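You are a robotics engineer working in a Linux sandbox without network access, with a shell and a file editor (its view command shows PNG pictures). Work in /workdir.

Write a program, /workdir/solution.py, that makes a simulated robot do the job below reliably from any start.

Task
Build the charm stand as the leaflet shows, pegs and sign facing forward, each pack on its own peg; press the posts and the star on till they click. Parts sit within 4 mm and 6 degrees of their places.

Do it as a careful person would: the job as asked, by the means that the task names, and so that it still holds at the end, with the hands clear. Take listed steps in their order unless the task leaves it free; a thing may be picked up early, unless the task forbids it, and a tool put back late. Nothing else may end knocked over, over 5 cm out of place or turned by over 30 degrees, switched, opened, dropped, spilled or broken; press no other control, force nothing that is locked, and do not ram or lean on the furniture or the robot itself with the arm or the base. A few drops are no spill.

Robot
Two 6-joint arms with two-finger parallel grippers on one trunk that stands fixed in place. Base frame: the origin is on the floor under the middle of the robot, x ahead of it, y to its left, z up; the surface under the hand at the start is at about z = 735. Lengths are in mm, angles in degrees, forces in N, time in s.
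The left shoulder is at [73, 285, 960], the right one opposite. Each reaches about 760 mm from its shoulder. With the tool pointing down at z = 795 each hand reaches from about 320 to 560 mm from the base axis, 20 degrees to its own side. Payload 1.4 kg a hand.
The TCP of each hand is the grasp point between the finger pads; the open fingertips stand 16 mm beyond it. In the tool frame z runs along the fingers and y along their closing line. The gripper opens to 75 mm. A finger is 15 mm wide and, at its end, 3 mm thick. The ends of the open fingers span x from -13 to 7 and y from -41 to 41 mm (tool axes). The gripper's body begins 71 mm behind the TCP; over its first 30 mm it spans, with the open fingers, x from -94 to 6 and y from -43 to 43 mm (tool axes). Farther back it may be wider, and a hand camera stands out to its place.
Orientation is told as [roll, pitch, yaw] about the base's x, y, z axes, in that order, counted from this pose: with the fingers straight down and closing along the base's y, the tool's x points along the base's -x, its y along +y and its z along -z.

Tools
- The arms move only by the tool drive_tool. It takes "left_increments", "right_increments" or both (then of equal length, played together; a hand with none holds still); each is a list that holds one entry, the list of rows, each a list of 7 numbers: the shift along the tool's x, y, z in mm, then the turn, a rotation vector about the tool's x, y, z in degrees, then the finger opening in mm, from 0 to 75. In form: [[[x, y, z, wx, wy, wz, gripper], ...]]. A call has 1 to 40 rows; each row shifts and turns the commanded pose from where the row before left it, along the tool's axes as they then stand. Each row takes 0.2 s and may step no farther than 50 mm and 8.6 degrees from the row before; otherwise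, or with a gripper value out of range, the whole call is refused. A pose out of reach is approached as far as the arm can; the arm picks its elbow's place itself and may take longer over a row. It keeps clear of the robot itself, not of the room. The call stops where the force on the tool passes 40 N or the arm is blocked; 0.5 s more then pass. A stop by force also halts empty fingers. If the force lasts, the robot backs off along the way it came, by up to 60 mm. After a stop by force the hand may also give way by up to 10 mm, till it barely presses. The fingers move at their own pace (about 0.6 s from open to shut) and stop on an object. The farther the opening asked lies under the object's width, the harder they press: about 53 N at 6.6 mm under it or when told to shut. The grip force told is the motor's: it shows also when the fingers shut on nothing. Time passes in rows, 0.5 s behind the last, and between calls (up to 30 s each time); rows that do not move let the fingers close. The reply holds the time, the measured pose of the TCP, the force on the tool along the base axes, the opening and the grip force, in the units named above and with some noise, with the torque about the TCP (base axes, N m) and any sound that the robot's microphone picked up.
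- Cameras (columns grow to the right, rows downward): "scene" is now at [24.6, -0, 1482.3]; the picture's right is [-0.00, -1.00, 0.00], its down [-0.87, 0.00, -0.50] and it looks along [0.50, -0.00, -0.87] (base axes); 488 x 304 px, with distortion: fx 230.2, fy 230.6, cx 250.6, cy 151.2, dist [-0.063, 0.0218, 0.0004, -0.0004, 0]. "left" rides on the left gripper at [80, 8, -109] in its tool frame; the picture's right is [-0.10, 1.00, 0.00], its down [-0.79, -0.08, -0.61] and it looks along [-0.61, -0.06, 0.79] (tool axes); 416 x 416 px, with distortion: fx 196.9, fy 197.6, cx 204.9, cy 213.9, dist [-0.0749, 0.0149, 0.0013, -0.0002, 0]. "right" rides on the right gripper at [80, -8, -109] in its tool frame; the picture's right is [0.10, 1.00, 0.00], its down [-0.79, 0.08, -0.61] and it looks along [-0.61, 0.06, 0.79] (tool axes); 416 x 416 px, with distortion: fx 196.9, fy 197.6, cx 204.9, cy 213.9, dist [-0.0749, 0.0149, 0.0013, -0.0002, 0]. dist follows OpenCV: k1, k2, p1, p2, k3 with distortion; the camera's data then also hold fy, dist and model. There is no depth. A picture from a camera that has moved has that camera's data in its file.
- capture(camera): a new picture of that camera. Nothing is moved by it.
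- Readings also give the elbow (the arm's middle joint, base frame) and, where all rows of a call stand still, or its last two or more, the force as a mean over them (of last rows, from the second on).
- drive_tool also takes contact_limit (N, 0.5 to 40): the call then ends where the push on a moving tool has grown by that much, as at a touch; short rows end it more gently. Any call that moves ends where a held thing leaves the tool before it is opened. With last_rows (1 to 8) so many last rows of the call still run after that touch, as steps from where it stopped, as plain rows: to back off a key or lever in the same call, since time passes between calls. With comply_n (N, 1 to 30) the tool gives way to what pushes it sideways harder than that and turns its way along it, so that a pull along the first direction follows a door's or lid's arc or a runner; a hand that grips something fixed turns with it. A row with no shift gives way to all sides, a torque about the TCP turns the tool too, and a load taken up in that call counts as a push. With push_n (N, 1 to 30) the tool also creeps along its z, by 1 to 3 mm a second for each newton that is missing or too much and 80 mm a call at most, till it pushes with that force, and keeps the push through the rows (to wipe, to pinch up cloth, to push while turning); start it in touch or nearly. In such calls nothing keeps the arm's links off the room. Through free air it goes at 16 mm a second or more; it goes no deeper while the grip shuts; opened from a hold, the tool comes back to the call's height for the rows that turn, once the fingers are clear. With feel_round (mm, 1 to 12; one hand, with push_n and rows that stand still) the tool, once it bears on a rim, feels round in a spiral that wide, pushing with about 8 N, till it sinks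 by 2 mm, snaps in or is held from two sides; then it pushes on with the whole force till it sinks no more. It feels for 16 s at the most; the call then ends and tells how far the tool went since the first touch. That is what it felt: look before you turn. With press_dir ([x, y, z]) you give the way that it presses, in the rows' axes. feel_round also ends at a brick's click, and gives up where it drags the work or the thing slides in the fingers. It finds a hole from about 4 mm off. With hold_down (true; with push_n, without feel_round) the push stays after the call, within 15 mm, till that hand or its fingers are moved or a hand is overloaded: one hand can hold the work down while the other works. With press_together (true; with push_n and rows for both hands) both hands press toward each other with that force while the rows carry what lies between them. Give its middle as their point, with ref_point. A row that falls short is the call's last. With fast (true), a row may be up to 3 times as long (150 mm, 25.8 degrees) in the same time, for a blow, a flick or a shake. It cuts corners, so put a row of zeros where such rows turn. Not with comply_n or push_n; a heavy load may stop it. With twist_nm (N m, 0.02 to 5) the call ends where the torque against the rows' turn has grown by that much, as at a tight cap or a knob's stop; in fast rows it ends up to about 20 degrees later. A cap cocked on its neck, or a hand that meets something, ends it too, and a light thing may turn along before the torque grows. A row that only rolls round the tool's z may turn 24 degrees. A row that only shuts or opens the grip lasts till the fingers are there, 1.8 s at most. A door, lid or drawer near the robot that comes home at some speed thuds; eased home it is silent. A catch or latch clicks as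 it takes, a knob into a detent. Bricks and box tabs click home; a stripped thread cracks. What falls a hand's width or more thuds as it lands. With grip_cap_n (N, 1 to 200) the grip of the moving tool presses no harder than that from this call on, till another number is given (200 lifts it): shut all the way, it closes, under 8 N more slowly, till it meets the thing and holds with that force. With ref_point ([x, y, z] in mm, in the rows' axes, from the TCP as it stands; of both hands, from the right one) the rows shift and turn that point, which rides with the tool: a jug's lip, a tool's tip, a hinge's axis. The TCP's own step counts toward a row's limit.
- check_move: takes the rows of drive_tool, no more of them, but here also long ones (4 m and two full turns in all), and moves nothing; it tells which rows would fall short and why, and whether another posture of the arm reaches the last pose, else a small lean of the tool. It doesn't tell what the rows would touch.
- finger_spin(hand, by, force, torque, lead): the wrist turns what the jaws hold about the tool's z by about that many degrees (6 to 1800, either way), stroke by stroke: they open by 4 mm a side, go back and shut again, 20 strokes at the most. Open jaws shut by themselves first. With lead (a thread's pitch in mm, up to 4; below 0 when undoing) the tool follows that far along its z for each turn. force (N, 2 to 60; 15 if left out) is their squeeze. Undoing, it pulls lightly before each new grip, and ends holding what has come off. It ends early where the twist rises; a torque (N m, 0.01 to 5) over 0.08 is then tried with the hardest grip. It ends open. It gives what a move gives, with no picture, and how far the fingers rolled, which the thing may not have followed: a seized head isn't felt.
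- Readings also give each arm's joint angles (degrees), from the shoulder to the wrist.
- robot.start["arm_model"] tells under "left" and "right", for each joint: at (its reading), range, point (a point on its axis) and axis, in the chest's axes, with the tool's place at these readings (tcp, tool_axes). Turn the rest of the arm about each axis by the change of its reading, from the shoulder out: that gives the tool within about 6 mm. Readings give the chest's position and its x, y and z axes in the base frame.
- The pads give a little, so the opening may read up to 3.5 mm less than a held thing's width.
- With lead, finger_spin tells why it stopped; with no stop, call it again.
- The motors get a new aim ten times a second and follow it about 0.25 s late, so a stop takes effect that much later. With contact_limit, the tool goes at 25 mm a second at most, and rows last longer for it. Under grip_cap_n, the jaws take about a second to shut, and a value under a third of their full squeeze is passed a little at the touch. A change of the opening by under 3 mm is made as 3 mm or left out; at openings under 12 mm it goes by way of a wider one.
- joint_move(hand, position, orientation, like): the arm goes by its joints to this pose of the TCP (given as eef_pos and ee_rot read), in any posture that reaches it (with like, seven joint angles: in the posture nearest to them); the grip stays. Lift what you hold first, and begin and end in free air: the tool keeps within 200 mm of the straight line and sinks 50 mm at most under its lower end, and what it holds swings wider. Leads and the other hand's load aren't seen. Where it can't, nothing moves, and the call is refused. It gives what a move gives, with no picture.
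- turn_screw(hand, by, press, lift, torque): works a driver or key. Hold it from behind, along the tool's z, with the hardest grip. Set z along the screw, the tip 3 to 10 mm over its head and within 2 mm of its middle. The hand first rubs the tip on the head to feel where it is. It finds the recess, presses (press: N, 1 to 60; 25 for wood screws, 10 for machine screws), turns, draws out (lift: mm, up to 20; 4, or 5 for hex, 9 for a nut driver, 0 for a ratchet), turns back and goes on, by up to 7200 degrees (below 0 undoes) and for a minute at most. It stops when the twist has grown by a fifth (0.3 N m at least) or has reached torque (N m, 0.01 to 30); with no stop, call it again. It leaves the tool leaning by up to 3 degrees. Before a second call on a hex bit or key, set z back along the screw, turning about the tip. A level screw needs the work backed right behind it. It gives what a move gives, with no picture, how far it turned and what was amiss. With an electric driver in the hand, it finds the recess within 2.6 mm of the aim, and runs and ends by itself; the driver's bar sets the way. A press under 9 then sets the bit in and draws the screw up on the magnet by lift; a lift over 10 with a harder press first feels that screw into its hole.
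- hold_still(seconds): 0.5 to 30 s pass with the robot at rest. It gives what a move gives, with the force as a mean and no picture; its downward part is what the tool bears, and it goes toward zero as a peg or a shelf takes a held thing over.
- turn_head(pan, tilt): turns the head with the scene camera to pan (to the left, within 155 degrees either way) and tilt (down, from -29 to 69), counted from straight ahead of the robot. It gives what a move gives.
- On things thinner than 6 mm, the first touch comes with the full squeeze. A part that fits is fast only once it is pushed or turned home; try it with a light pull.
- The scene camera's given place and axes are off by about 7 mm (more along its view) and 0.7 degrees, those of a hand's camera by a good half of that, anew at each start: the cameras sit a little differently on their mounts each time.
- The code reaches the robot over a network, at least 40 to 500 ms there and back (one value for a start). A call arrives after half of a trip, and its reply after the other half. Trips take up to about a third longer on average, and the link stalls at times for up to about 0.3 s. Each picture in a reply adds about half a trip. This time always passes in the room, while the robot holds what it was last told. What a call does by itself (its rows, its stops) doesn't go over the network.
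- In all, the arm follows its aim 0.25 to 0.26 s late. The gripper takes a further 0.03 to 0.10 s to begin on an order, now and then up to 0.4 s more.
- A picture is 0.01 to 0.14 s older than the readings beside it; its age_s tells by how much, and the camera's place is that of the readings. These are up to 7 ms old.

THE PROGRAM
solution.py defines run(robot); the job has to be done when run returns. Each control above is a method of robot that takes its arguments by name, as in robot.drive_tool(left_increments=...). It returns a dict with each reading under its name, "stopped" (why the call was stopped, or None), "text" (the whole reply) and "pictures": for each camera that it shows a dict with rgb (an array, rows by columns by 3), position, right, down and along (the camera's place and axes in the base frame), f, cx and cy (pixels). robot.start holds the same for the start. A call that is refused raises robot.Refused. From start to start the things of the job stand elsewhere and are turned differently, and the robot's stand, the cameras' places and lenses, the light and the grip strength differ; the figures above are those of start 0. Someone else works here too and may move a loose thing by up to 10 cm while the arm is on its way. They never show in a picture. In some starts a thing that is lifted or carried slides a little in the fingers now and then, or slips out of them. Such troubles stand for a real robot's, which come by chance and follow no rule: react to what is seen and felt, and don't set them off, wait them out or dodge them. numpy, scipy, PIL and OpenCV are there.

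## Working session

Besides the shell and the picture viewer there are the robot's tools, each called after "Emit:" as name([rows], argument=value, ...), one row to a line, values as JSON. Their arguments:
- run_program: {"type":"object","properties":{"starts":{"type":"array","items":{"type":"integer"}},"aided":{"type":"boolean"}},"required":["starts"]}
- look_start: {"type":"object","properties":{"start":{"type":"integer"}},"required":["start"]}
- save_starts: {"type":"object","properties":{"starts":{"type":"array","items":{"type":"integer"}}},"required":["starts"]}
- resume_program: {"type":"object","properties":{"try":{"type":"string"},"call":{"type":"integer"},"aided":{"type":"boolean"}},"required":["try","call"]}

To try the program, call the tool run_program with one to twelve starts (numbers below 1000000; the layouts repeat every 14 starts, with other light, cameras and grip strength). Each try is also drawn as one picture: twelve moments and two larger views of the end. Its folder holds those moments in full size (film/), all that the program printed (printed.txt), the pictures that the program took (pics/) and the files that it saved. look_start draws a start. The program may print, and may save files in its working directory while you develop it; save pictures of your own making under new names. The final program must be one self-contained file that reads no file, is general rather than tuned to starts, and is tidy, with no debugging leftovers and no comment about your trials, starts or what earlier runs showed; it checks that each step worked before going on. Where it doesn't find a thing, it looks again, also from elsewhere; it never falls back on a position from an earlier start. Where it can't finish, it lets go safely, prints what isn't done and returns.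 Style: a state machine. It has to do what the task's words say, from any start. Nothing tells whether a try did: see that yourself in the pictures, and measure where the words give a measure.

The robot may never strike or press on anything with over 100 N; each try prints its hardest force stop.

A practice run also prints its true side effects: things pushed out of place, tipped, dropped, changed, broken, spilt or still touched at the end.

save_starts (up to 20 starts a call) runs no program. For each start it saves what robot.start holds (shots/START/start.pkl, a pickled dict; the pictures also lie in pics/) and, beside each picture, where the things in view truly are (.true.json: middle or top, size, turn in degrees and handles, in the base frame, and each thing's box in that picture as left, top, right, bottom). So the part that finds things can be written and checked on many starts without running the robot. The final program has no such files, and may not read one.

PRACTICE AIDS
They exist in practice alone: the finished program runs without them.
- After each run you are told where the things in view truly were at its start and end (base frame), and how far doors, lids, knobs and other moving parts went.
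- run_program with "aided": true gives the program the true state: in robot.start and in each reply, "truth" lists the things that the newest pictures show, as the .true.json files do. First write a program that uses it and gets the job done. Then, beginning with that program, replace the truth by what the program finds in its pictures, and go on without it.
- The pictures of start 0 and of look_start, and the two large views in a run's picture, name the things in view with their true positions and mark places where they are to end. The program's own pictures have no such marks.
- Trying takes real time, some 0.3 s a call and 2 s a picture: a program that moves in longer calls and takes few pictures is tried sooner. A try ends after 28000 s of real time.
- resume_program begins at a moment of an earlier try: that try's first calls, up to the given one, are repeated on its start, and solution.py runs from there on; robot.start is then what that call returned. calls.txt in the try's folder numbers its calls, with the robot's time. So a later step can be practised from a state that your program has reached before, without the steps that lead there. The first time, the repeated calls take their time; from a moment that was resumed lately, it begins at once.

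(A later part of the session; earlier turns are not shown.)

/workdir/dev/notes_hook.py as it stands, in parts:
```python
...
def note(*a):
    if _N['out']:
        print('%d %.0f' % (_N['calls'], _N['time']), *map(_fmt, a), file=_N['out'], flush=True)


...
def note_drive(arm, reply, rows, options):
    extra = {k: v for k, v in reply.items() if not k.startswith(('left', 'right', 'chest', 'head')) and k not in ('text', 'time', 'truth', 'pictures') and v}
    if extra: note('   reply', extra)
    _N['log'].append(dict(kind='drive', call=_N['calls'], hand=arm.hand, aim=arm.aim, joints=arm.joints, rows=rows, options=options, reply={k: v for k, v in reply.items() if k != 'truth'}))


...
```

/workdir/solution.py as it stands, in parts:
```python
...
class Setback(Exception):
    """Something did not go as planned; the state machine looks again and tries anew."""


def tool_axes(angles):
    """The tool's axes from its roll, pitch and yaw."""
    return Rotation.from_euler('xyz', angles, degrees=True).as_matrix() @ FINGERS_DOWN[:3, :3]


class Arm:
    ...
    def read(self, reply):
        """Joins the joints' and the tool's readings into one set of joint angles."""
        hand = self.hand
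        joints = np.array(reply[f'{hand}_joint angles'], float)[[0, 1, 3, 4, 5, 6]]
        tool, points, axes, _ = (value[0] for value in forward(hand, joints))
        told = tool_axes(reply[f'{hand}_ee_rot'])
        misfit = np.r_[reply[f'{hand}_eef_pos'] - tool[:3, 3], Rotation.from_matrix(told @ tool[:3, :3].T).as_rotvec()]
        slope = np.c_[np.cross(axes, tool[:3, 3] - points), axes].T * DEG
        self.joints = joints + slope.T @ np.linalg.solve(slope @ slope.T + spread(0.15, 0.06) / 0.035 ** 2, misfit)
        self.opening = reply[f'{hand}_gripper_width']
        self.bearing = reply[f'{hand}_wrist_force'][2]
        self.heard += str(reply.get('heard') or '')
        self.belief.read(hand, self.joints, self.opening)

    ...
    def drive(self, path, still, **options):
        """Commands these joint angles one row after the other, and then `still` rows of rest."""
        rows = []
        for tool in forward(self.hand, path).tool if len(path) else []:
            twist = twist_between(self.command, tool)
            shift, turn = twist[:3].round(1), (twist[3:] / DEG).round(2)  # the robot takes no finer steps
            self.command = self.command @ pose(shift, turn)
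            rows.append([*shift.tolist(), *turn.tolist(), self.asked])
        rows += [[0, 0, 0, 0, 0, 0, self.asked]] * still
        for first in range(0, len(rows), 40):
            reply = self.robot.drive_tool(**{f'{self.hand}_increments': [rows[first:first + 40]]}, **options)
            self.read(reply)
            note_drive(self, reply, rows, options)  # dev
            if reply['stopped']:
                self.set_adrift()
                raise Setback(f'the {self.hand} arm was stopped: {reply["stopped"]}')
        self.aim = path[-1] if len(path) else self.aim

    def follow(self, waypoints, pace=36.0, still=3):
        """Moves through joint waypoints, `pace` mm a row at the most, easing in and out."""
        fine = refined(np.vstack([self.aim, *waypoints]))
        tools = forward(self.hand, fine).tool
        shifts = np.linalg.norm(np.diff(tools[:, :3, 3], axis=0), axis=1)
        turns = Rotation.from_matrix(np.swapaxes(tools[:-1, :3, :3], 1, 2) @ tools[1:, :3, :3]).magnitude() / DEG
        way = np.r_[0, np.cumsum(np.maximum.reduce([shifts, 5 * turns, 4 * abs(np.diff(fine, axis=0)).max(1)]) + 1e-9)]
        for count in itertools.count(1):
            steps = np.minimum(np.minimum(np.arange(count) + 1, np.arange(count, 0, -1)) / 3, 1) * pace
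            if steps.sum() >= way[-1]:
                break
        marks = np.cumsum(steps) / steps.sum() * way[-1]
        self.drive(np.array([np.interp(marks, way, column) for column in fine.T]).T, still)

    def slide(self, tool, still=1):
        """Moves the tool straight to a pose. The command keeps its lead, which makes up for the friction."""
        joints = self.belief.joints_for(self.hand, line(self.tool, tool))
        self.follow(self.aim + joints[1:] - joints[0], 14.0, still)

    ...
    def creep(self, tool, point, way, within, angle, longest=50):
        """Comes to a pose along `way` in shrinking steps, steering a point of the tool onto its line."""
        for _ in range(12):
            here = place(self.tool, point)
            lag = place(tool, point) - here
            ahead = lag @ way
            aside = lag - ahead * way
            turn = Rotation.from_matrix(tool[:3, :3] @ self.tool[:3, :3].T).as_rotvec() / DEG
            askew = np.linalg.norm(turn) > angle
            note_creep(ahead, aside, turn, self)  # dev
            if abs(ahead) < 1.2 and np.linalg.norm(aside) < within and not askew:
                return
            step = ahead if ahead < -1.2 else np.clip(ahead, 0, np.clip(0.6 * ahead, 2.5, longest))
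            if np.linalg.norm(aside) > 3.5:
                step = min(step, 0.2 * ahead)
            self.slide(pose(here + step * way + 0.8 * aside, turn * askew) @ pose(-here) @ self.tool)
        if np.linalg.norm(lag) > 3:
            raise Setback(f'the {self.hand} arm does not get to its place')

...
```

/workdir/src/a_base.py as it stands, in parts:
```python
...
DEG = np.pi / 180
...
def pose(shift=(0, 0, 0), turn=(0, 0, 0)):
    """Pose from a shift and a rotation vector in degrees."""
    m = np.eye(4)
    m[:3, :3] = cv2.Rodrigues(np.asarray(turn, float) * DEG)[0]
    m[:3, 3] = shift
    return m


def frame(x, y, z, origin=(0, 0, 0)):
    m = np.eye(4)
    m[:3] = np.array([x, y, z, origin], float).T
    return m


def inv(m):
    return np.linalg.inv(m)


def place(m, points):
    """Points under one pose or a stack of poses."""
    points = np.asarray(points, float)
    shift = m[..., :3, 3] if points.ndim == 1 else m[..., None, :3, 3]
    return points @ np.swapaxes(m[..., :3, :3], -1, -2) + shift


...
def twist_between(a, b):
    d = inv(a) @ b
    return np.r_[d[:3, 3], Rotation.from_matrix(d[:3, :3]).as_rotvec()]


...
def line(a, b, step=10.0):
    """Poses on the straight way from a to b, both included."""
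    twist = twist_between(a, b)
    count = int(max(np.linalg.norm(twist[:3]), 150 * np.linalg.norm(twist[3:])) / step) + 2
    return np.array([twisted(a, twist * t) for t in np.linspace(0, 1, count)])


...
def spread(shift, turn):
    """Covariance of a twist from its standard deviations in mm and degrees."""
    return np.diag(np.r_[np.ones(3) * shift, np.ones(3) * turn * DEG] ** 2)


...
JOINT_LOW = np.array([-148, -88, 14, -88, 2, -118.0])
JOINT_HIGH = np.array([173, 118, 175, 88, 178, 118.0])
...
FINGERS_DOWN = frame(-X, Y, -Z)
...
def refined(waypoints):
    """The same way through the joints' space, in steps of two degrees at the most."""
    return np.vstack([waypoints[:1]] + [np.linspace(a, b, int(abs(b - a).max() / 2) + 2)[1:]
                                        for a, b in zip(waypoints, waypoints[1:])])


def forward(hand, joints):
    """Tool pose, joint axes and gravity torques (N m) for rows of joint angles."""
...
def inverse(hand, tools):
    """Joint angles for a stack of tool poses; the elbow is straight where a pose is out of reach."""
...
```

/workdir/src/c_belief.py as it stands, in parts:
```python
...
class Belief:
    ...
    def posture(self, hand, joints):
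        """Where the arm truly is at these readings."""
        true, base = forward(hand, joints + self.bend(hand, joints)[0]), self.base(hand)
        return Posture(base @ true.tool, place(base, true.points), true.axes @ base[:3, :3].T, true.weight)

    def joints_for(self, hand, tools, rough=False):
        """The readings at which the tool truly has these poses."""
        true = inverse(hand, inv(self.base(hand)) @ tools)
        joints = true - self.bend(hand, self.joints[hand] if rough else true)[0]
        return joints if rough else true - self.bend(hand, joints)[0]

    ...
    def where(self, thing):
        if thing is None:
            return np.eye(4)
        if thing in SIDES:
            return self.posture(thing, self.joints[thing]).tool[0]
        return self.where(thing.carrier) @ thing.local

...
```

View /workdir/tmp/a.png

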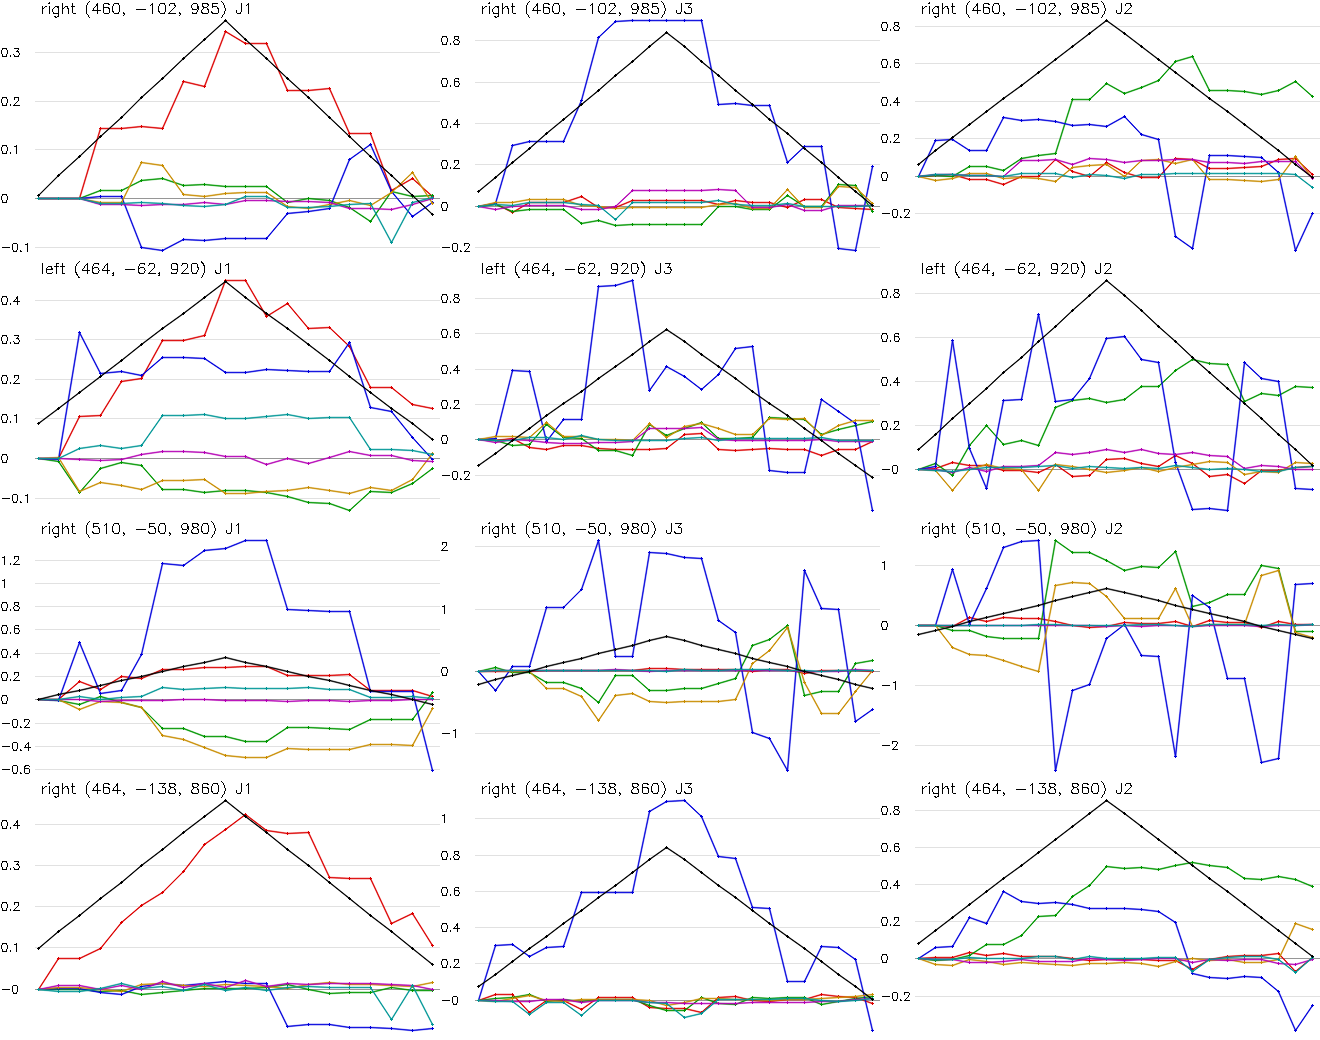

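```bash
cd /workdir
tail -2 runs/013_start*/out.txt | grep real
cat > src/d_motion.py <<'E'
from c_belief import *  # dev


# ---------------------------------------------------------------- moving an arm

JOINT_STIFFNESS = np.array([6, 6, 6, 0.21, 0.21, 0.21])  # N m per degree that a joint is short of its command


class Setback(Exception):
    """Something did not go as planned; the state machine looks again and tries anew."""


def tool_axes(angles):
    """The tool's axes from its roll, pitch and yaw."""
    return Rotation.from_euler('xyz', angles, degrees=True).as_matrix() @ FINGERS_DOWN[:3, :3]


class Arm:
    """Drives one arm, keeps count of its commanded pose, and reports its readings to the belief."""

    def __init__(self, robot, belief, hand, sounds):
        self.robot, self.belief, self.hand, self.sounds = robot, belief, hand, sounds
        self.read(robot.start)
        self.asked = self.opening
        self.command, self.adrift = self.told, True

    def read(self, reply):
        """Joins the joints' and the tool's readings into one set of joint angles."""
        hand = self.hand
        joints = np.array(reply[f'{hand}_joint angles'], float)[[0, 1, 3, 4, 5, 6]]
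        tool, points, axes, _ = (value[0] for value in forward(hand, joints))
        turn = Rotation.from_matrix(tool_axes(reply[f'{hand}_ee_rot']) @ tool[:3, :3].T).as_rotvec()
        misfit = np.r_[reply[f'{hand}_eef_pos'] - tool[:3, 3], turn]
        slope = np.c_[np.cross(axes, tool[:3, 3] - points), axes].T * DEG
        self.joints = joints + slope.T @ np.linalg.solve(slope @ slope.T + spread(0.15, 0.06) / 0.035 ** 2, misfit)
        self.opening = reply[f'{hand}_gripper_width']
        self.bearing = reply[f'{hand}_wrist_force'][2]
        self.belief.read(hand, self.joints, self.opening)
        self.sounds.hear(reply)
        note_drive(self, reply)  # dev
        if reply.get('stopped'):
            self.command, self.adrift = self.told, True
            raise Setback(f'the {hand} arm was stopped: {reply["stopped"]}')

    @property
    def tool(self):
        """Where the tool truly is."""
        return self.belief.where(self.hand)

    @property
    def told(self):
        """Where the readings put the tool."""
        return forward(self.hand, self.joints).tool[0]

    def commands_for(self, tools):
        """The commands that bring the tool to these poses. They keep their lead, which makes up for the friction."""
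        return forward(self.hand, self.belief.joints_for(self.hand, tools)).tool @ inv(self.told) @ self.command

    def jump(self, command):
        """Commands a pose close by outright. That repeats better than rows, and tells where the command lies."""
        position = command[:3, 3].round(1)
        angles = Rotation.from_matrix(command[:3, :3] @ FINGERS_DOWN[:3, :3].T).as_euler('xyz', degrees=True).round(1)
        reply = self.robot.joint_move(hand=self.hand, position=position.tolist(), orientation=angles.tolist(),
                                      like=np.insert(inverse(self.hand, command)[0], 2, 0).tolist())
        self.command, self.adrift = frame(*tool_axes(angles).T, position), False
        self.read(reply)

    def drive(self, commands, still, **options):
        """Commands these poses one row after the other, and then `still` rows of rest."""
        rows, last = [], self.command
        for command in [*commands, *[None] * still]:
            twist = np.zeros(6) if command is None else twist_between(last, command)
            shift, turn = twist[:3].round(1), (twist[3:] / DEG).round(2)  # the robot takes no finer steps
            last = last @ pose(shift, turn)
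            rows.append(([*shift.tolist(), *turn.tolist(), self.asked], last))
        for first in range(0, len(rows), 40):
            some, poses = zip(*rows[first:first + 40])
            reply = self.robot.drive_tool(**{f'{self.hand}_increments': [list(some)]}, **options)
            self.command = poses[-1]
            self.read(reply)

    def follow(self, waypoints, pace=36.0, still=3):
        """Moves through joint waypoints, `pace` mm a row at the most, easing in and out."""
        fine = refined(np.vstack([inverse(self.hand, self.command), *waypoints]))
        tools = forward(self.hand, fine).tool
        shifts = np.linalg.norm(np.diff(tools[:, :3, 3], axis=0), axis=1)
        turns = Rotation.from_matrix(np.swapaxes(tools[:-1, :3, :3], 1, 2) @ tools[1:, :3, :3]).magnitude() / DEG
        way = np.r_[0, np.cumsum(np.maximum.reduce([shifts, 5 * turns, 4 * abs(np.diff(fine, axis=0)).max(1)]) + 1e-9)]
        for count in itertools.count(1):
            steps = np.minimum(np.minimum(np.arange(count) + 1, np.arange(count, 0, -1)) / 3, 1) * pace
            if steps.sum() >= way[-1]:
                break
        marks = np.cumsum(steps) / steps.sum() * way[-1]
        self.drive(forward(self.hand, np.array([np.interp(marks, way, column) for column in fine.T]).T).tool, still)

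    def slide(self, tool, still=1):
        """Moves the tool straight to a pose."""
        self.follow(inverse(self.hand, self.commands_for(line(self.tool, tool)[1:])), 14.0, still)

    def shift(self, by, still=1):
        self.slide(pose(by) @ self.tool, still)

    def step(self, by):
        """Shifts the tool by a few millimetres."""
        self.jump(self.commands_for(pose(by) @ self.tool)[0])

    def approach(self, tool, point, way, within, angle, along=1.3, run=8.0):
        """Comes to a pose along `way`, again and again, till a point of the tool ends on its line.

        Friction spoils small steps aside, but the same short run misses by much the same each time.
        """
        for attempt in range(14):
            here = place(self.tool, point)
            lag = place(tool, point) - here
            ahead = lag @ way
            aside = np.linalg.norm(lag - ahead * way)
            turn = Rotation.from_matrix(tool[:3, :3] @ self.tool[:3, :3].T).as_rotvec() / DEG
            ease = 1 + attempt / 10
            askew = np.linalg.norm(turn) > angle * ease
            note('   run', ahead, lag - ahead * way, turn, self.bearing)  # dev
            if abs(ahead) < along * ease and aside < within * ease and not askew:
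                return
            if ahead > run + 4 or aside > 4:
                self.slide(pose(-run * way) @ tool)
                continue
            gain = 1 if askew or ahead > run / 2 or aside > 1.5 else 0.6
            aim = pose(here + gain * lag, turn * askew) @ pose(-here) @ self.tool
            start, end = self.commands_for(np.array([pose(-run * way) @ aim, aim]))
            if ahead < run / 2 or aside > 1.5 or askew:
                self.drive([start], 1)
            self.jump(end)
        if np.linalg.norm(place(tool, point) - place(self.tool, point)) > 4:
            raise Setback(f'the {self.hand} arm does not get to its place')

    def press(self, point, force):
        """Presses straight down at a point. A plain step down would let the soft wrist push it aside."""
        _, points, axes, _ = (value[0] for value in self.belief.posture(self.hand, self.joints))
        torques = np.cross(axes, point - points) @ -Z * force / 1000
        self.follow([np.clip(self.joints + torques / JOINT_STIFFNESS, JOINT_LOW + 1, JOINT_HIGH - 1)], still=2)

    def relax(self):
        """Takes the command back to where the arm is, so that it bears on nothing."""
        self.follow([self.joints], still=1)

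    def set_fingers(self, opening, squeeze=200):
        self.asked = float(np.clip(opening, 0, 75))
        self.drive([], 2, grip_cap_n=squeeze)


class Sounds:
    """Counts the clicks of the snap fits: a snap as one goes home, a pop as one is torn out."""

    def __init__(self):
        self.snaps = self.pops = 0

    def hear(self, reply):
        heard = str(reply.get('heard') or '')
        self.snaps += heard.count('snap')
        self.pops += heard.count('pop')
E
grep -h "reply" runs/01[13]*/out.txt | sed 's/^[0-9]* [0-9]* *//' | sort | uniq -c; grep -nE "SETBACK|LOST|seek|jump|move" runs/013_start7/out.txt | cut -c1-210 | sed -n 14,90p
```

```text
      5 reply {'heard': 'pop'}
     22 reply {'heard': 'snap'}
      1 reply {'heard': 'thud'}
      1 reply {'stopped': 'stopped in row 10 (right hand): the held thing left the tool; the commanded pose is now the measured one', 'heard': 'thud', 'stopped in row 10 (right hand)': 'the held thing left the tool; the commanded pose is now the measured one'}
      1 reply {'stopped': 'stopped in row 7 (right hand): the held thing left the tool; the commanded pose is now the measured one', 'stopped in row 7 (right hand)': 'the held thing left the tool; the commanded pose is now the measured one'}
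16:6 11 seek post (0.79 1.00 1.00) [ 637.8 -127.4  735. ]/8
17:6 11 seek post (0.76 0.99 1.00) [573.8 -83.3 735. ]/-16
18:6 11 seek star (0.81 0.93 1.00) [622.1  44.4 735. ]/30
21:8 31    jump blue pack [ 5.8  1.9 -0.1] [ 0.  -0.  17.9] 0.71 0.76
28:21 64    jump blue pack [-4.8  1.2  0.1] [ -0.   -0.  -15.4] 0.52 0.77
33:23 69 move star None <left w8 at[617.  57. 766.] pitch44 yaw-64 open28 back[-12.  26.  43.] c0.5> <left w8 at[600. 126. 766.] pitch45 yaw-90 open28 back[ 0. 28. 43.] c0.5>
35:26 82    jump green pack [-0.4  3.5 -0. ] [ 0. -0. -8.] 0.60 0.64
36:26 82    jump purple pack [-2.6 -0.  -0. ] [-0.  -0.  -0.8] 0.54 0.59
38:28 86    jump purple pack [-1.4 -0.4 -0. ] [ 0.  -0.  -5.9] 0.64 0.73
66:48 115 move post post0@112 <left w22 at[567. -73. 779.] pitch37 yaw-8 open42 back[-24.   3.  47.] c0.6> <left w22 at[517. 157. 797.] pitch37 yaw-90 open42 back[ 0. 24. 47.] c0.7>
68:50 123    jump purple pack [3.8 1.3 0. ] [-0.  0.  7.] 0.39 0.74
69:50 123    jump green pack [ 0.2 -3.5 -0. ] [-0.   0.   4.5] 0.71 0.73
85:64 145 SETBACK the left arm does not get to its place
91:68 155 move post post0@112 <left w22 at[566. -73. 778.] pitch52 yaw-7 open42 back[-31.   4.  39.] c0.9> <left w22 at[517. 157. 796.] pitch52 yaw-90 open42 back[ 0. 32. 39.] c1.6>
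94:72 166    jump post [ 1.8  1.  -0. ] [ -0.    0.  -21.8] 0.64 0.69
105:81 185    jump post [-2.2 -0.6 -0.1] [ 0.   0.  25.1] 0.50 0.76
107:81 185 seek green pack None None
108:81 185 LOST green pack
140:104 217 seek green pack (0.82 0.98 1.00) [ 570.1 -214.7  735. ]/28
143:106 224 seek green pack (0.92 1.00 0.99) [ 570.2 -214.1  735. ]/30
145:106 224 move post post0@-112 <right w22 at[ 623. -289.  780.] pitch22 yaw-7 open42 back[-15.   2.  52.] c0.1> <right w22 at[514. -77. 798.] pitch22 yaw89 open42 back[ -0. -15.  52.] c0.1>
162:122 250 SETBACK the right arm does not get to its place
168:126 259 move post post0@-112 <right w22 at[ 554. -381.  780.] pitch22 yaw-101 open42 back[ 3. 15. 52.] c0.1> <right w22 at[514. -77. 798.] pitch22 yaw89 open42 back[ -0. -15.  52.] c0.1>
209:157 311 move rail rail0@0 <left w22 at[590. 327. 755.] pitch22 yaw-90 open42 back[ 0. 15. 52.] c0.7> <left w22 at[515.  10. 839.] pitch22 yaw-90 open42 back[ 0. 15. 52.] c0.2>
211:160 322    jump yellow pack [ 3.3  0.3 -0. ] [-0.  -0.   9.3] 0.69 0.76
258:197 376 move blue pack pack0@-66 <right w40 at[ 493. -329.  759.] pitch37 yaw3 open60 back[-24.  -2.  47.] c0.1> <right w40 at[478. -26. 794.] pitch37 yaw0 open60 back[-24.   0.  47.] c0.8>
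272:212 410    jump yellow pack [-3.2 -5.3  0.1] [-0.  -0.  -0.8] 0.60 0.95
300:228 432 move yellow pack pack0@0 <right w40 at[ 492. -147.  758.] pitch52 yaw-15 open52 back[-31.   8.  39.] c1.2> <right w40 at[478.  40. 792.] pitch52 yaw0 open52 back[-32.   0.  39.] c1.6>
348:264 491 move red pack None <right w40 at[ 557. -133.  761.] pitch14 yaw-4 open60 back[-10.   1.  54.] c0.9> <right w40 at[ 358. -124.  761.] pitch14 yaw60 open60 back[-5. -9. 54.] c0.7>
365:280 520 SETBACK the right arm does not get to its place
371:284 529 move red pack None <right w18 at[ 561. -138.  769.] pitch29 yaw85 open38 back[ -2. -20.  50.] c1.3> <right w18 at[ 362. -125.  769.] pitch29 yaw109 open38 back[  7. -19.  50.] c1.9>
399:306 570 move red pack pack0@66 <right w40 at[ 354. -122.  759.] pitch37 yaw20 open60 back[-23.  -9.  47.] c0.1> <right w40 at[479. 106. 793.] pitch37 yaw0 open52 back[-24.   0.  47.] c2.1>
447:342 629 move post post1@112 <right w22 at[ 627. -119.  778.] pitch52 yaw9 open42 back[ 0.  0. 45.] c1.4> <right w22 at[515. 146. 876.] pitch52 yaw89 open42 back[ -1. -32.  39.] c7.0>
514:399 716 move post post1@-112 <right w22 at[ 622. -289.  779.] pitch37 yaw-7 open42 back[-24.   3.  47.] c0.4> <right w22 at[514. -78. 877.] pitch37 yaw89 open42 back[ -0. -24.  47.] c0.7>
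558:433 769 move rail rail1@0 <left w22 at[467. 400. 755.] pitch-14 yaw60 open42 back[ 5.  9. 54.] c1.5> <left w22 at[516.  75. 919.] pitch-15 yaw89 open42 back[ 0. 10. 54.] c2.2>
600:467 825 move pink pack pack1@66 <right w40 at[ 404. -250.  758.] pitch45 yaw39 open60 back[-22. -18.  43.] c0.3> <right w40 at[480. 106. 873.] pitch45 yaw0 open60 back[-28.   0.  43.] c0.3>
613:479 855 SETBACK the right arm was stopped: stopped in row 7 (right hand): the held thing left the tool; the commanded pose is now the measured one
615:479 855 LOST pink pack
618:483 861 seek pink pack (0.88 1.00 1.00) [ 351.8 -278.5  744. ]/55
621:485 866 seek pink pack (0.95 0.98 1.00) [ 352.8 -276.9  744. ]/56
623:485 866 move purple pack pack1@0 <right w40 at[ 510. -223.  758.] pitch44 yaw4 open60 back[-28.  -2.  43.] c0.3> <right w40 at[479.  40. 873.] pitch45 yaw0 open60 back[-28.   0.  43.] c0.3>
636:496 891 SETBACK the right arm was stopped: stopped in row 10 (right hand): the held thing left the tool; the commanded pose is now the measured one
638:496 891 LOST purple pack
641:500 898 seek purple pack (0.75 1.00 1.00) [ 466.1 -118.4  735. ]/11
644:502 904 seek purple pack (0.87 1.00 1.00) [ 467.1 -118.1  735. ]/7
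646:502 904 move green pack pack1@-66 <right w40 at[ 565. -217.  758.] pitch44 yaw28 open60 back[-25. -13.  43.] c0.3> <right w40 at[478. -26. 873.] pitch45 yaw0 open60 back[-28.   0.  43.] c0.3>
684:529 951 move purple pack pack1@0 <right w40 at[ 458. -119.  776.] pitch37 yaw6 open60 back[-24.  -3.  47.] c3.2> <right w40 at[475.  41. 891.] pitch37 yaw0 open60 back[-24.   0.  47.] c2.4>
735:570 1017 move star None <left w8 at[600. 125. 765.] pitch52 yaw-90 open28 back[ 0. 32. 39.] c1.0> <left w8 at[595. 303. 765.] pitch52 yaw-30 open28 back[-27.  16.  39.] c0.8>
753:587 1052 SETBACK the fingers missed the star
759:593 1066 seek star (0.83 0.99 1.00) [604.4 117.  735. ]/1
761:593 1066 move star None <left w8 at[604. 122. 767.] pitch37 yaw-88 open28 back[-1. 24. 47.] c1.2> <left w8 at[595. 303. 767.] pitch37 yaw-30 open28 back[-21.  12.  47.] c0.2>
778:609 1099 SETBACK the left arm does not get to its place
784:613 1110 move star None <left w8 at[604. 123. 765.] pitch52 yaw-90 open28 back[ 0. 32. 39.] c2.6> <left w8 at[596. 304. 765.] pitch52 yaw-50 open28 back[-20.  24.  39.] c0.8>
801:629 1138 SETBACK the left arm does not get to its place
807:633 1148 move star None <left w8 at[604. 123. 767.] pitch37 yaw-90 open28 back[ 0. 24. 47.] c3.0> <left w8 at[595. 303. 767.] pitch37 yaw-30 open28 back[-21.  12.  47.] c0.2>
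824:649 1181 SETBACK the left arm does not get to its place
830:653 1190 move star None <left w8 at[604. 123. 765.] pitch52 yaw-90 open28 back[ 0. 32. 39.] c4.1> <left w8 at[596. 304. 765.] pitch52 yaw-50 open28 back[-20.  24.  39.] c0.8>
832:655 1198    jump star [-1.7  0.6  0. ] [ 0.  -0.   0.2] 0.79 0.88
848:669 1221 SETBACK the left arm does not get to its place
854:673 1230 move star None <left w8 at[602. 116. 766.] pitch-14 yaw90 open28 back[-0. 12. 43.] c3.0> <left w8 at[601. 298. 766.] pitch-15 yaw110 open28 back[-4. 10. 54.] c1.5>
871:689 1268 SETBACK the left arm does not get to its place
877:693 1278 move star None <left w8 at[602. 123. 767.] pitch37 yaw-89 open28 back[-0. 24. 47.] c4.2> <left w8 at[598. 305. 767.] pitch37 yaw-70 open28 back[-8. 23. 47.] c0.2>
879:695 1289    jump star [-2.4  0.8 -0. ] [-0.  -0.  -0.5] 0.72 0.84
910:719 1330 move sign None <left w5.4 at[678. 286. 788.] pitch52 yaw5 open25 back[-32.  -3.  39.] c3.1> <left w5.4 at[564. 394. 788.] pitch52 yaw-29 open25 back[-27.  16.  39.] c3.1>tail: option used in invalid context -- 2
```

```bash
cd /workdir && wc -l src/*.py dev/*.py && cat src/a_base.py
```

```text
   358 src/a_base.py
   268 src/b_vision.py
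   368 src/c_belief.py
   159 src/d_motion.py
   269 src/e_plan.py
   626 src/f_job.py
    31 dev/ba0.py
    26 dev/base0.py
    28 dev/bot1.py
    18 dev/build.py
    49 dev/errfit.py
    63 dev/fit0.py
     2 dev/hooks_off.py
    46 dev/kin.py
    24 dev/kin0.py
    79 dev/notes_hook.py
    17 dev/plot.py
    37 dev/replay.py
    13 dev/sheet.py
    22 dev/stiff.py
     8 dev/truth.py
     7 dev/up.py
   117 dev/vis0.py
  2635 total
"""Builds the charm stand: posts, rails, packs, sign and star, in the leaflet's order.

A Kalman filter holds the errors of the arms and cameras and the pose of every part. It is fed by
fitting the parts' edges to each picture. Grips and paths are planned against that belief, and a
state machine takes each part through pick, seat and check.

Lengths are in mm and angles in degrees; a twist is a shift and a rotation vector in radians.
A part's frame has its origin under its middle, x to its back, y to the robot's left and z up.
"""
import itertools
from collections import namedtuple

import cv2
import numpy as np
from scipy.spatial import ConvexHull
from scipy.spatial.transform import Rotation

TABLE = 735.0
DEG = np.pi / 180
X, Y, Z = np.eye(3)


# ---------------------------------------------------------------- geometry

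def pose(shift=(0, 0, 0), turn=(0, 0, 0)):
    """Pose from a shift and a rotation vector in degrees."""
    m = np.eye(4)
    m[:3, :3] = cv2.Rodrigues(np.asarray(turn, float) * DEG)[0]
    m[:3, 3] = shift
    return m


def frame(x, y, z, origin=(0, 0, 0)):
    m = np.eye(4)
    m[:3] = np.array([x, y, z, origin], float).T
    return m


def inv(m):
    return np.linalg.inv(m)


def place(m, points):
    """Points under one pose or a stack of poses."""
    points = np.asarray(points, float)
    shift = m[..., :3, 3] if points.ndim == 1 else m[..., None, :3, 3]
    return points @ np.swapaxes(m[..., :3, :3], -1, -2) + shift


def unit(v):
    return v / np.maximum(np.linalg.norm(v, axis=-1, keepdims=True), 1e-9)


def twisted(m, twist):
    return m @ pose(twist[:3], twist[3:] / DEG)


def twist_between(a, b):
    d = inv(a) @ b
    return np.r_[d[:3, 3], Rotation.from_matrix(d[:3, :3]).as_rotvec()]


def apart(a, b):
    """Distance and angle between two poses."""
    twist = twist_between(a, b)
    return np.linalg.norm(twist[:3]), np.linalg.norm(twist[3:]) / DEG


def line(a, b, step=10.0):
    """Poses on the straight way from a to b, both included."""
    twist = twist_between(a, b)
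    count = int(max(np.linalg.norm(twist[:3]), 150 * np.linalg.norm(twist[3:])) / step) + 2
    return np.array([twisted(a, twist * t) for t in np.linspace(0, 1, count)])


def adjoint(m):
    r = m[:3, :3]
    return np.block([[r, np.cross(m[:3, 3], r.T).T], [np.zeros((3, 3)), r]])


def spread(shift, turn):
    """Covariance of a twist from its standard deviations in mm and degrees."""
    return np.diag(np.r_[np.ones(3) * shift, np.ones(3) * turn * DEG] ** 2)


def yaw_of(m):
    return np.arctan2(m[1, 0] - m[0, 1], m[0, 0] + m[1, 1]) / DEG


def turns_about(axis, angles):
    return Rotation.from_rotvec(np.outer(angles, axis) * DEG).as_matrix()


# ---------------------------------------------------------------- arm kinematics

SIDES = {'left': 1, 'right': -1}
JOINT_LOW = np.array([-148, -88, 14, -88, 2, -118.0])
JOINT_HIGH = np.array([173, 118, 175, 88, 178, 118.0])
JOINT_ZERO = np.array([0, 0, 90, 0, 90, 0.0])
LINK_MASSES = [(1.24, (80, 0, 1092)), (0.85, (200, 0, 1278)), (0.46, (385, 0, 1290)),
               (0.35, (410, 0, 1288)), (0.65, (485, 0, 1280))]
FINGERS_DOWN = frame(-X, Y, -Z)

Posture = namedtuple('Posture', 'tool points axes weight')


def other_hand(hand):
    return 'right' if hand == 'left' else 'left'


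def refined(waypoints):
    """The same way through the joints' space, in steps of two degrees at the most."""
    return np.vstack([waypoints[:1]] + [np.linspace(a, b, int(abs(b - a).max() / 2) + 2)[1:]
                                        for a, b in zip(waypoints, waypoints[1:])])


def forward(hand, joints):
    """Tool pose, joint axes and gravity torques (N m) for rows of joint angles."""
    side = SIDES[hand]
    joints = np.atleast_2d(joints)
    across = 300 * side * Y
    pivots = np.array([(60, 0, 919), (80, 0, 960), (80, 0, 1224), (325, 0, 1284), (399, 0, 1284),
                       (434, 0, 1284)]) + across
    link = np.tile(np.eye(4), (len(joints), 1, 1))
    points, axes, links = [], [], []
    for pivot, axis, angles in zip(pivots, (-side * Z, Y, Y, Y, side * Z, -side * X), (joints - JOINT_ZERO).T):
        points.append(place(link, pivot))
        axes.append(link[:, :3, :3] @ axis)
        step = np.tile(np.eye(4), (len(joints), 1, 1))
        step[:, :3, :3] = turns_about(axis, angles)
        step[:, :3, 3] = pivot - step[:, :3, :3] @ pivot
        link = link @ step
        links.append(link)
    points, axes = np.stack(points, 1), np.stack(axes, 1)
    weight = np.zeros((len(joints), 6))
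    for i, (mass, centre) in enumerate(LINK_MASSES, 2):
        lever = place(links[i - 1], centre + across)[:, None] - points[:, :i]
        weight[:, :i] += (np.cross(lever, -9.81e-3 * mass * Z) * axes[:, :i]).sum(2)
    return Posture(link @ frame(-Z, Y, X, np.array([565.3, 0, 1240]) + across), points, axes, weight)


def inverse(hand, tools):
    """Joint angles for a stack of tool poses; the elbow is straight where a pose is out of reach."""
    side = SIDES[hand]
    tools = np.reshape(tools, (-1, 4, 4))
    x, z = tools[:, :3, 0], tools[:, :3, 2]
    wrist = tools[:, :3, 3] - 166.3 * z - 44 * x - (60, 300 * side, 960)
    azimuth = np.arctan2(wrist[:, 1], wrist[:, 0])
    out = np.c_[np.cos(azimuth), np.sin(azimuth), 0 * azimuth]
    left = np.cross(Z, out)
    swing = np.arcsin(np.clip((z * left).sum(1), -1, 1))
    pitch = np.arctan2(-z[:, 2], (z * out).sum(1))
    under = -out * np.sin(pitch)[:, None] - Z * np.cos(pitch)[:, None]
    roll = np.arctan2((x * np.cross(z, under)).sum(1), (x * under).sum(1))
    ahead = np.hypot(wrist[:, 0], wrist[:, 1]) - 20 - 74 * np.cos(pitch)
    above = wrist[:, 2] + 74 * np.sin(pitch)
    upper, fore = 264.0, np.hypot(245, 60)
    bend = np.arccos(np.clip((ahead ** 2 + above ** 2 - upper ** 2 - fore ** 2) / (2 * upper * fore), -1, 1))
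    shoulder = np.arctan2(ahead, above) - np.arctan2(fore * np.sin(bend), upper + fore * np.cos(bend))
    elbow = bend + np.arctan2(60, 245)
    flex = (pitch - shoulder - elbow + 1.5 * np.pi) % (2 * np.pi) - np.pi
    return np.c_[-side * azimuth, shoulder, elbow, flex, np.pi / 2 + side * swing, -side * roll] / DEG


def joint_room(joints):
    """Degrees left to the nearest joint limit; a nearly straight elbow counts as one."""
    room = np.minimum(joints - JOINT_LOW, JOINT_HIGH - joints)
    room[..., 2] = np.minimum(room[..., 2], (joints[..., 2] - JOINT_LOW[2] - 8) / 2)
    return room.min(-1)


# ---------------------------------------------------------------- bodies

FRONT = frame(-Y, Z, -X)
MOST_PLANES = 14


def rectangle(a, b, x=0.0, y=0.0):
    return np.array([(-a, -b), (a, -b), (a, b), (-a, b)]) / 2 + (x, y)


def circle(radius, count=12):
    angles = np.arange(count) * 2 * np.pi / count
    return np.c_[np.cos(angles), np.sin(angles)] * radius * 1.017


def at_height(outline, z):
    return np.c_[outline, np.full(len(outline), z)]


class Body:
    """Convex pieces, with the edges and the spots of colour that a camera can find on them."""

    def __init__(self):
        self.pieces, self.corners, self.rims, self.edges, self.spots = [], [], [], [], []

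    def edge(self, a, b, normal, other_normal, rounded=False):
        self.edges.append(np.r_[a, b, normal, other_normal, rounded])

    def loft(self, low, high):
        """A convex piece between two outlines with as many corners each."""
        corners = np.r_[low, high]
        planes = np.unique(ConvexHull(corners).equations.round(4), axis=0)
        self.pieces.append(np.resize(planes, (MOST_PLANES, 4)))
        self.corners.append(corners)
        for a, b in zip(np.r_[low, high, low], np.r_[np.roll(low, 1, 0), np.roll(high, 1, 0), high]):
            self.rims.append(np.linspace(a, b, int(np.linalg.norm(b - a) / 6) + 2))
        return self

    def block(self, outline, low, high, where=np.eye(4)):
        return self.loft(place(where, at_height(outline, low)), place(where, at_height(outline, high)))

    def prism(self, outline, low, high, where=np.eye(4), rounded=False, based=True):
        """A piece whose edges show; `based` tells whether those round its base do."""
        outline = np.array(outline, float)
        sides = np.roll(outline, -1, 0) - outline
        normals = unit(at_height(sides[:, ::-1] * (1, -1), 0)) @ where[:3, :3].T
        bottom, top = place(where, at_height(outline, low)), place(where, at_height(outline, high))
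        for i, normal in enumerate(normals):
            j = (i + 1) % len(outline)
            if based:
                self.edge(bottom[i], bottom[j], normal, -where[:3, 2])
            self.edge(top[i], top[j], normal, where[:3, 2])
            self.edge(bottom[i], top[i], normal, normals[i - 1], rounded)
        return self.block(outline[ConvexHull(outline).vertices], low, high, where)

    def outline(self, outline, where):
        """The border of a label or a hole in a face."""
        corners = place(where, at_height(outline, 0))
        for a, b in zip(corners, np.roll(corners, 1, 0)):
            self.edge(a, b, where[:3, 2], where[:3, 2])
        return self

    def colour(self, xs, ys, zs):
        """A grid of points inside the body that show its colour from any side."""
        self.spots += list(itertools.product(xs, ys, zs))
        return self

    def done(self):
        self.pieces, self.edges, self.spots = np.array(self.pieces), np.array(self.edges), np.array(self.spots, float)
        self.rims = np.unique(np.vstack(self.rims).round(2), axis=0)
        self.centre = (self.rims.min(0) + self.rims.max(0)) / 2
        self.radius = np.linalg.norm(self.rims - self.centre, axis=1).max()
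        return self

    def resting(self, turn):
        """The pose in which it lies on a level top when turned over like that."""
        return pose(-place(pose(turn=turn), self.rims)[:, 2].min() * Z, turn)

    def distance(self, points):
        """How far points in the body's frame lie outside it (at least)."""
        return (np.tensordot(points, self.pieces[..., :3], (-1, -1)) + self.pieces[..., 3]).max(-1).min(-1)


def joined(members):
    """One body from bodies and their poses; the first gives the spots."""
    whole = Body()
    for body, at in members:
        whole.pieces += list(body.pieces @ inv(at))
        whole.corners += [place(at, corners) for corners in body.corners]
        whole.rims.append(place(at, body.rims))
        a, b, normal, other_normal, rounded = np.split(body.edges, [3, 6, 9, 12], 1)
        whole.edges += list(np.c_[place(at, a), place(at, b), normal @ at[:3, :3].T, other_normal @ at[:3, :3].T, rounded])
    whole.spots = list(place(members[0][1], members[0][0].spots))
    return whole.done()


FOOT_TOP, STUD_BACK, STUD_APART = 18.0, 22.0, 112.0
POST_SHOULDER, POST_TOP, RAIL_TOP, SIGN_TOP = 66.0, 94.0, 14.0, 36.0
PEG_APART, PEG_HEIGHT, PEG_TIP, PEG_RADIUS = 66.0, 9.0, -53.0, 2.3
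HOLE_TOP = 61.2


def foot_body():
    body = Body().prism(rectangle(98.7, 259), 0, 17.3).colour((-35, 0, 35), np.linspace(-115, 115, 7), [12])
    for side in (-1, 1):
        body.prism(rectangle(10, 10, STUD_BACK, side * STUD_APART), 17.3, 30.8)
    return body.done()


def post_body():
    body = Body().prism(rectangle(21.8, 21.8), 0, 65.8).prism(rectangle(10, 10), 65.8, 92.5)
    return body.colour((-5, 5), (-5, 5), (8, 24, 42, 58)).colour([0], [0], (74, 86)).done()


def rail_body():
    body = Body().prism(rectangle(22, 250), 0, RAIL_TOP).colour((-3, 3), np.linspace(-94, 94, 9), [10])
    for side in (-1, 1):
        body.outline(rectangle(11.4, 11.4, 0, side * STUD_APART), pose(RAIL_TOP * Z))
        body.outline(rectangle(11.4, 11.4, 0, side * STUD_APART), pose(turn=180 * X))
    for y in (-PEG_APART, 0, PEG_APART):
        body.prism(circle(PEG_RADIUS), 11, -PEG_TIP, pose((0, y, PEG_HEIGHT)) @ FRONT, rounded=True, based=False)
    return body.done()


def sign_body():
    body = Body().prism(rectangle(20, 250), 0, SIGN_TOP).prism(circle(2.7), SIGN_TOP, 43.7, rounded=True)
    return body.colour([0], np.linspace(-115, 115, 9), (6, 31)).done()


def pack_body():
    tab = [(-20, 42), (20, 42), (20, 61), (15, 66), (-15, 66), (-20, 61)]
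    hole = [(-5.7, 48), (5.7, 48), (8.7, 52.5), (0, HOLE_TOP), (-8.7, 52.5)]
    body = Body().prism(rectangle(18, 40), 0, 42).prism(tab, -1.3, 1.3, FRONT)
    body.outline(rectangle(34, 34, 0, 21.2), pose(-9 * X) @ FRONT)
    body.outline(hole, pose(-1.3 * X) @ FRONT).outline(hole, pose(1.3 * X, 180 * Z) @ FRONT)
    return body.colour([0], (-14, 14), (46, 53, 60)).colour((-5, 5), (-12, 0, 12), [41]).colour([-8], [0], [21]).done()


def star_body():
    angles = np.pi / 2 + np.arange(10) * np.pi / 5
    star = np.c_[np.cos(angles), np.sin(angles)] * np.tile([17, 9.2], 5)[:, None] + (0, 21.5)
    body = Body().prism(circle(10), 0, 11.7, rounded=True).prism(star, -4, 4, FRONT)
    return body.colour([0], (-6, 0, 6), (5, 16, 24)).colour([0], [0], [31]).done()


def leaflet_body():
    sheet = pose(turn=27 * Y) @ FRONT
    body = Body().outline(rectangle(420, 297, 0, 148.5), sheet)
    body.block([(0, 0), (193, 0), (135, 264.6)], -210, 210, frame(X, Z, -Y))
    body.spots = list(place(sheet, [(u, v, 0) for u in np.linspace(-195, 195, 7) for v in np.linspace(15, 280, 6)]))
    return body.done()


BODIES = {'foot': foot_body(), 'post': post_body(), 'rail': rail_body(), 'sign': sign_body(),
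          'pack': pack_body(), 'star': star_body(), 'leaflet': leaflet_body()}
PLATFORM = Body().block(rectangle(120, 880, 108), TABLE, 852).done()

CAMERA_MOUNTS = {'left': pose((80.4, 7.8, -109.3), (-28.45, -31.39, 91.76)),
                 'right': pose((80.3, -7.8, -109.6), (-30.56, -27.74, 81.1))}
FINGER_OUTLINES = [[(6.4, 2.6, 16.0), (6.6, 7.4, -12.3), (6.8, 23.7, -51.8)],
                   [(-3.8, -0.05, 16.1), (-17.2, -0.2, 0.4), (-62.3, 3.1, -48.0)]]
FINGER_SECTIONS = [(16, -3.8, 2.6), (-12.3, -29, 7.4), (-52, -66, 24), (-71, -90, 28)]
GRIPPERS = {}


def gripper_body(hand, opening):
    """Fingers, housing, wrist and camera in the tool's frame."""
    key = hand, round(opening)
    if key not in GRIPPERS:
        body = Body()
        for side in (-1, 1):
            def outward(points):
                return (np.array(points, float) + key[1] / 2 * Y) * (1, side, 1)

            sections = [outward([(6.5, 0, z), (6.5, thick, z), (back, thick, z), (back, 0, z)])
                        for z, back, thick in FINGER_SECTIONS]
            for low, high in zip(sections, sections[1:]):
                body.loft(low, high)
            for outline in map(outward, FINGER_OUTLINES):
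                for a, b in zip(outline, outline[1:]):
                    body.edge(a + 0.1 * (b - a), b - 0.1 * (b - a), X, -X)
        body.block(rectangle(101, 88, -44), -103, -62)
        body.block(circle(36, 8) - (44, 0), -225, -103)
        body.block(rectangle(26, 26), -24, -0.5, CAMERA_MOUNTS[hand])
        body.block(rectangle(100, 20, 35, 4 * SIDES[hand]), -130, -110)
        GRIPPERS[key] = body.done()
    return GRIPPERS[key]
```

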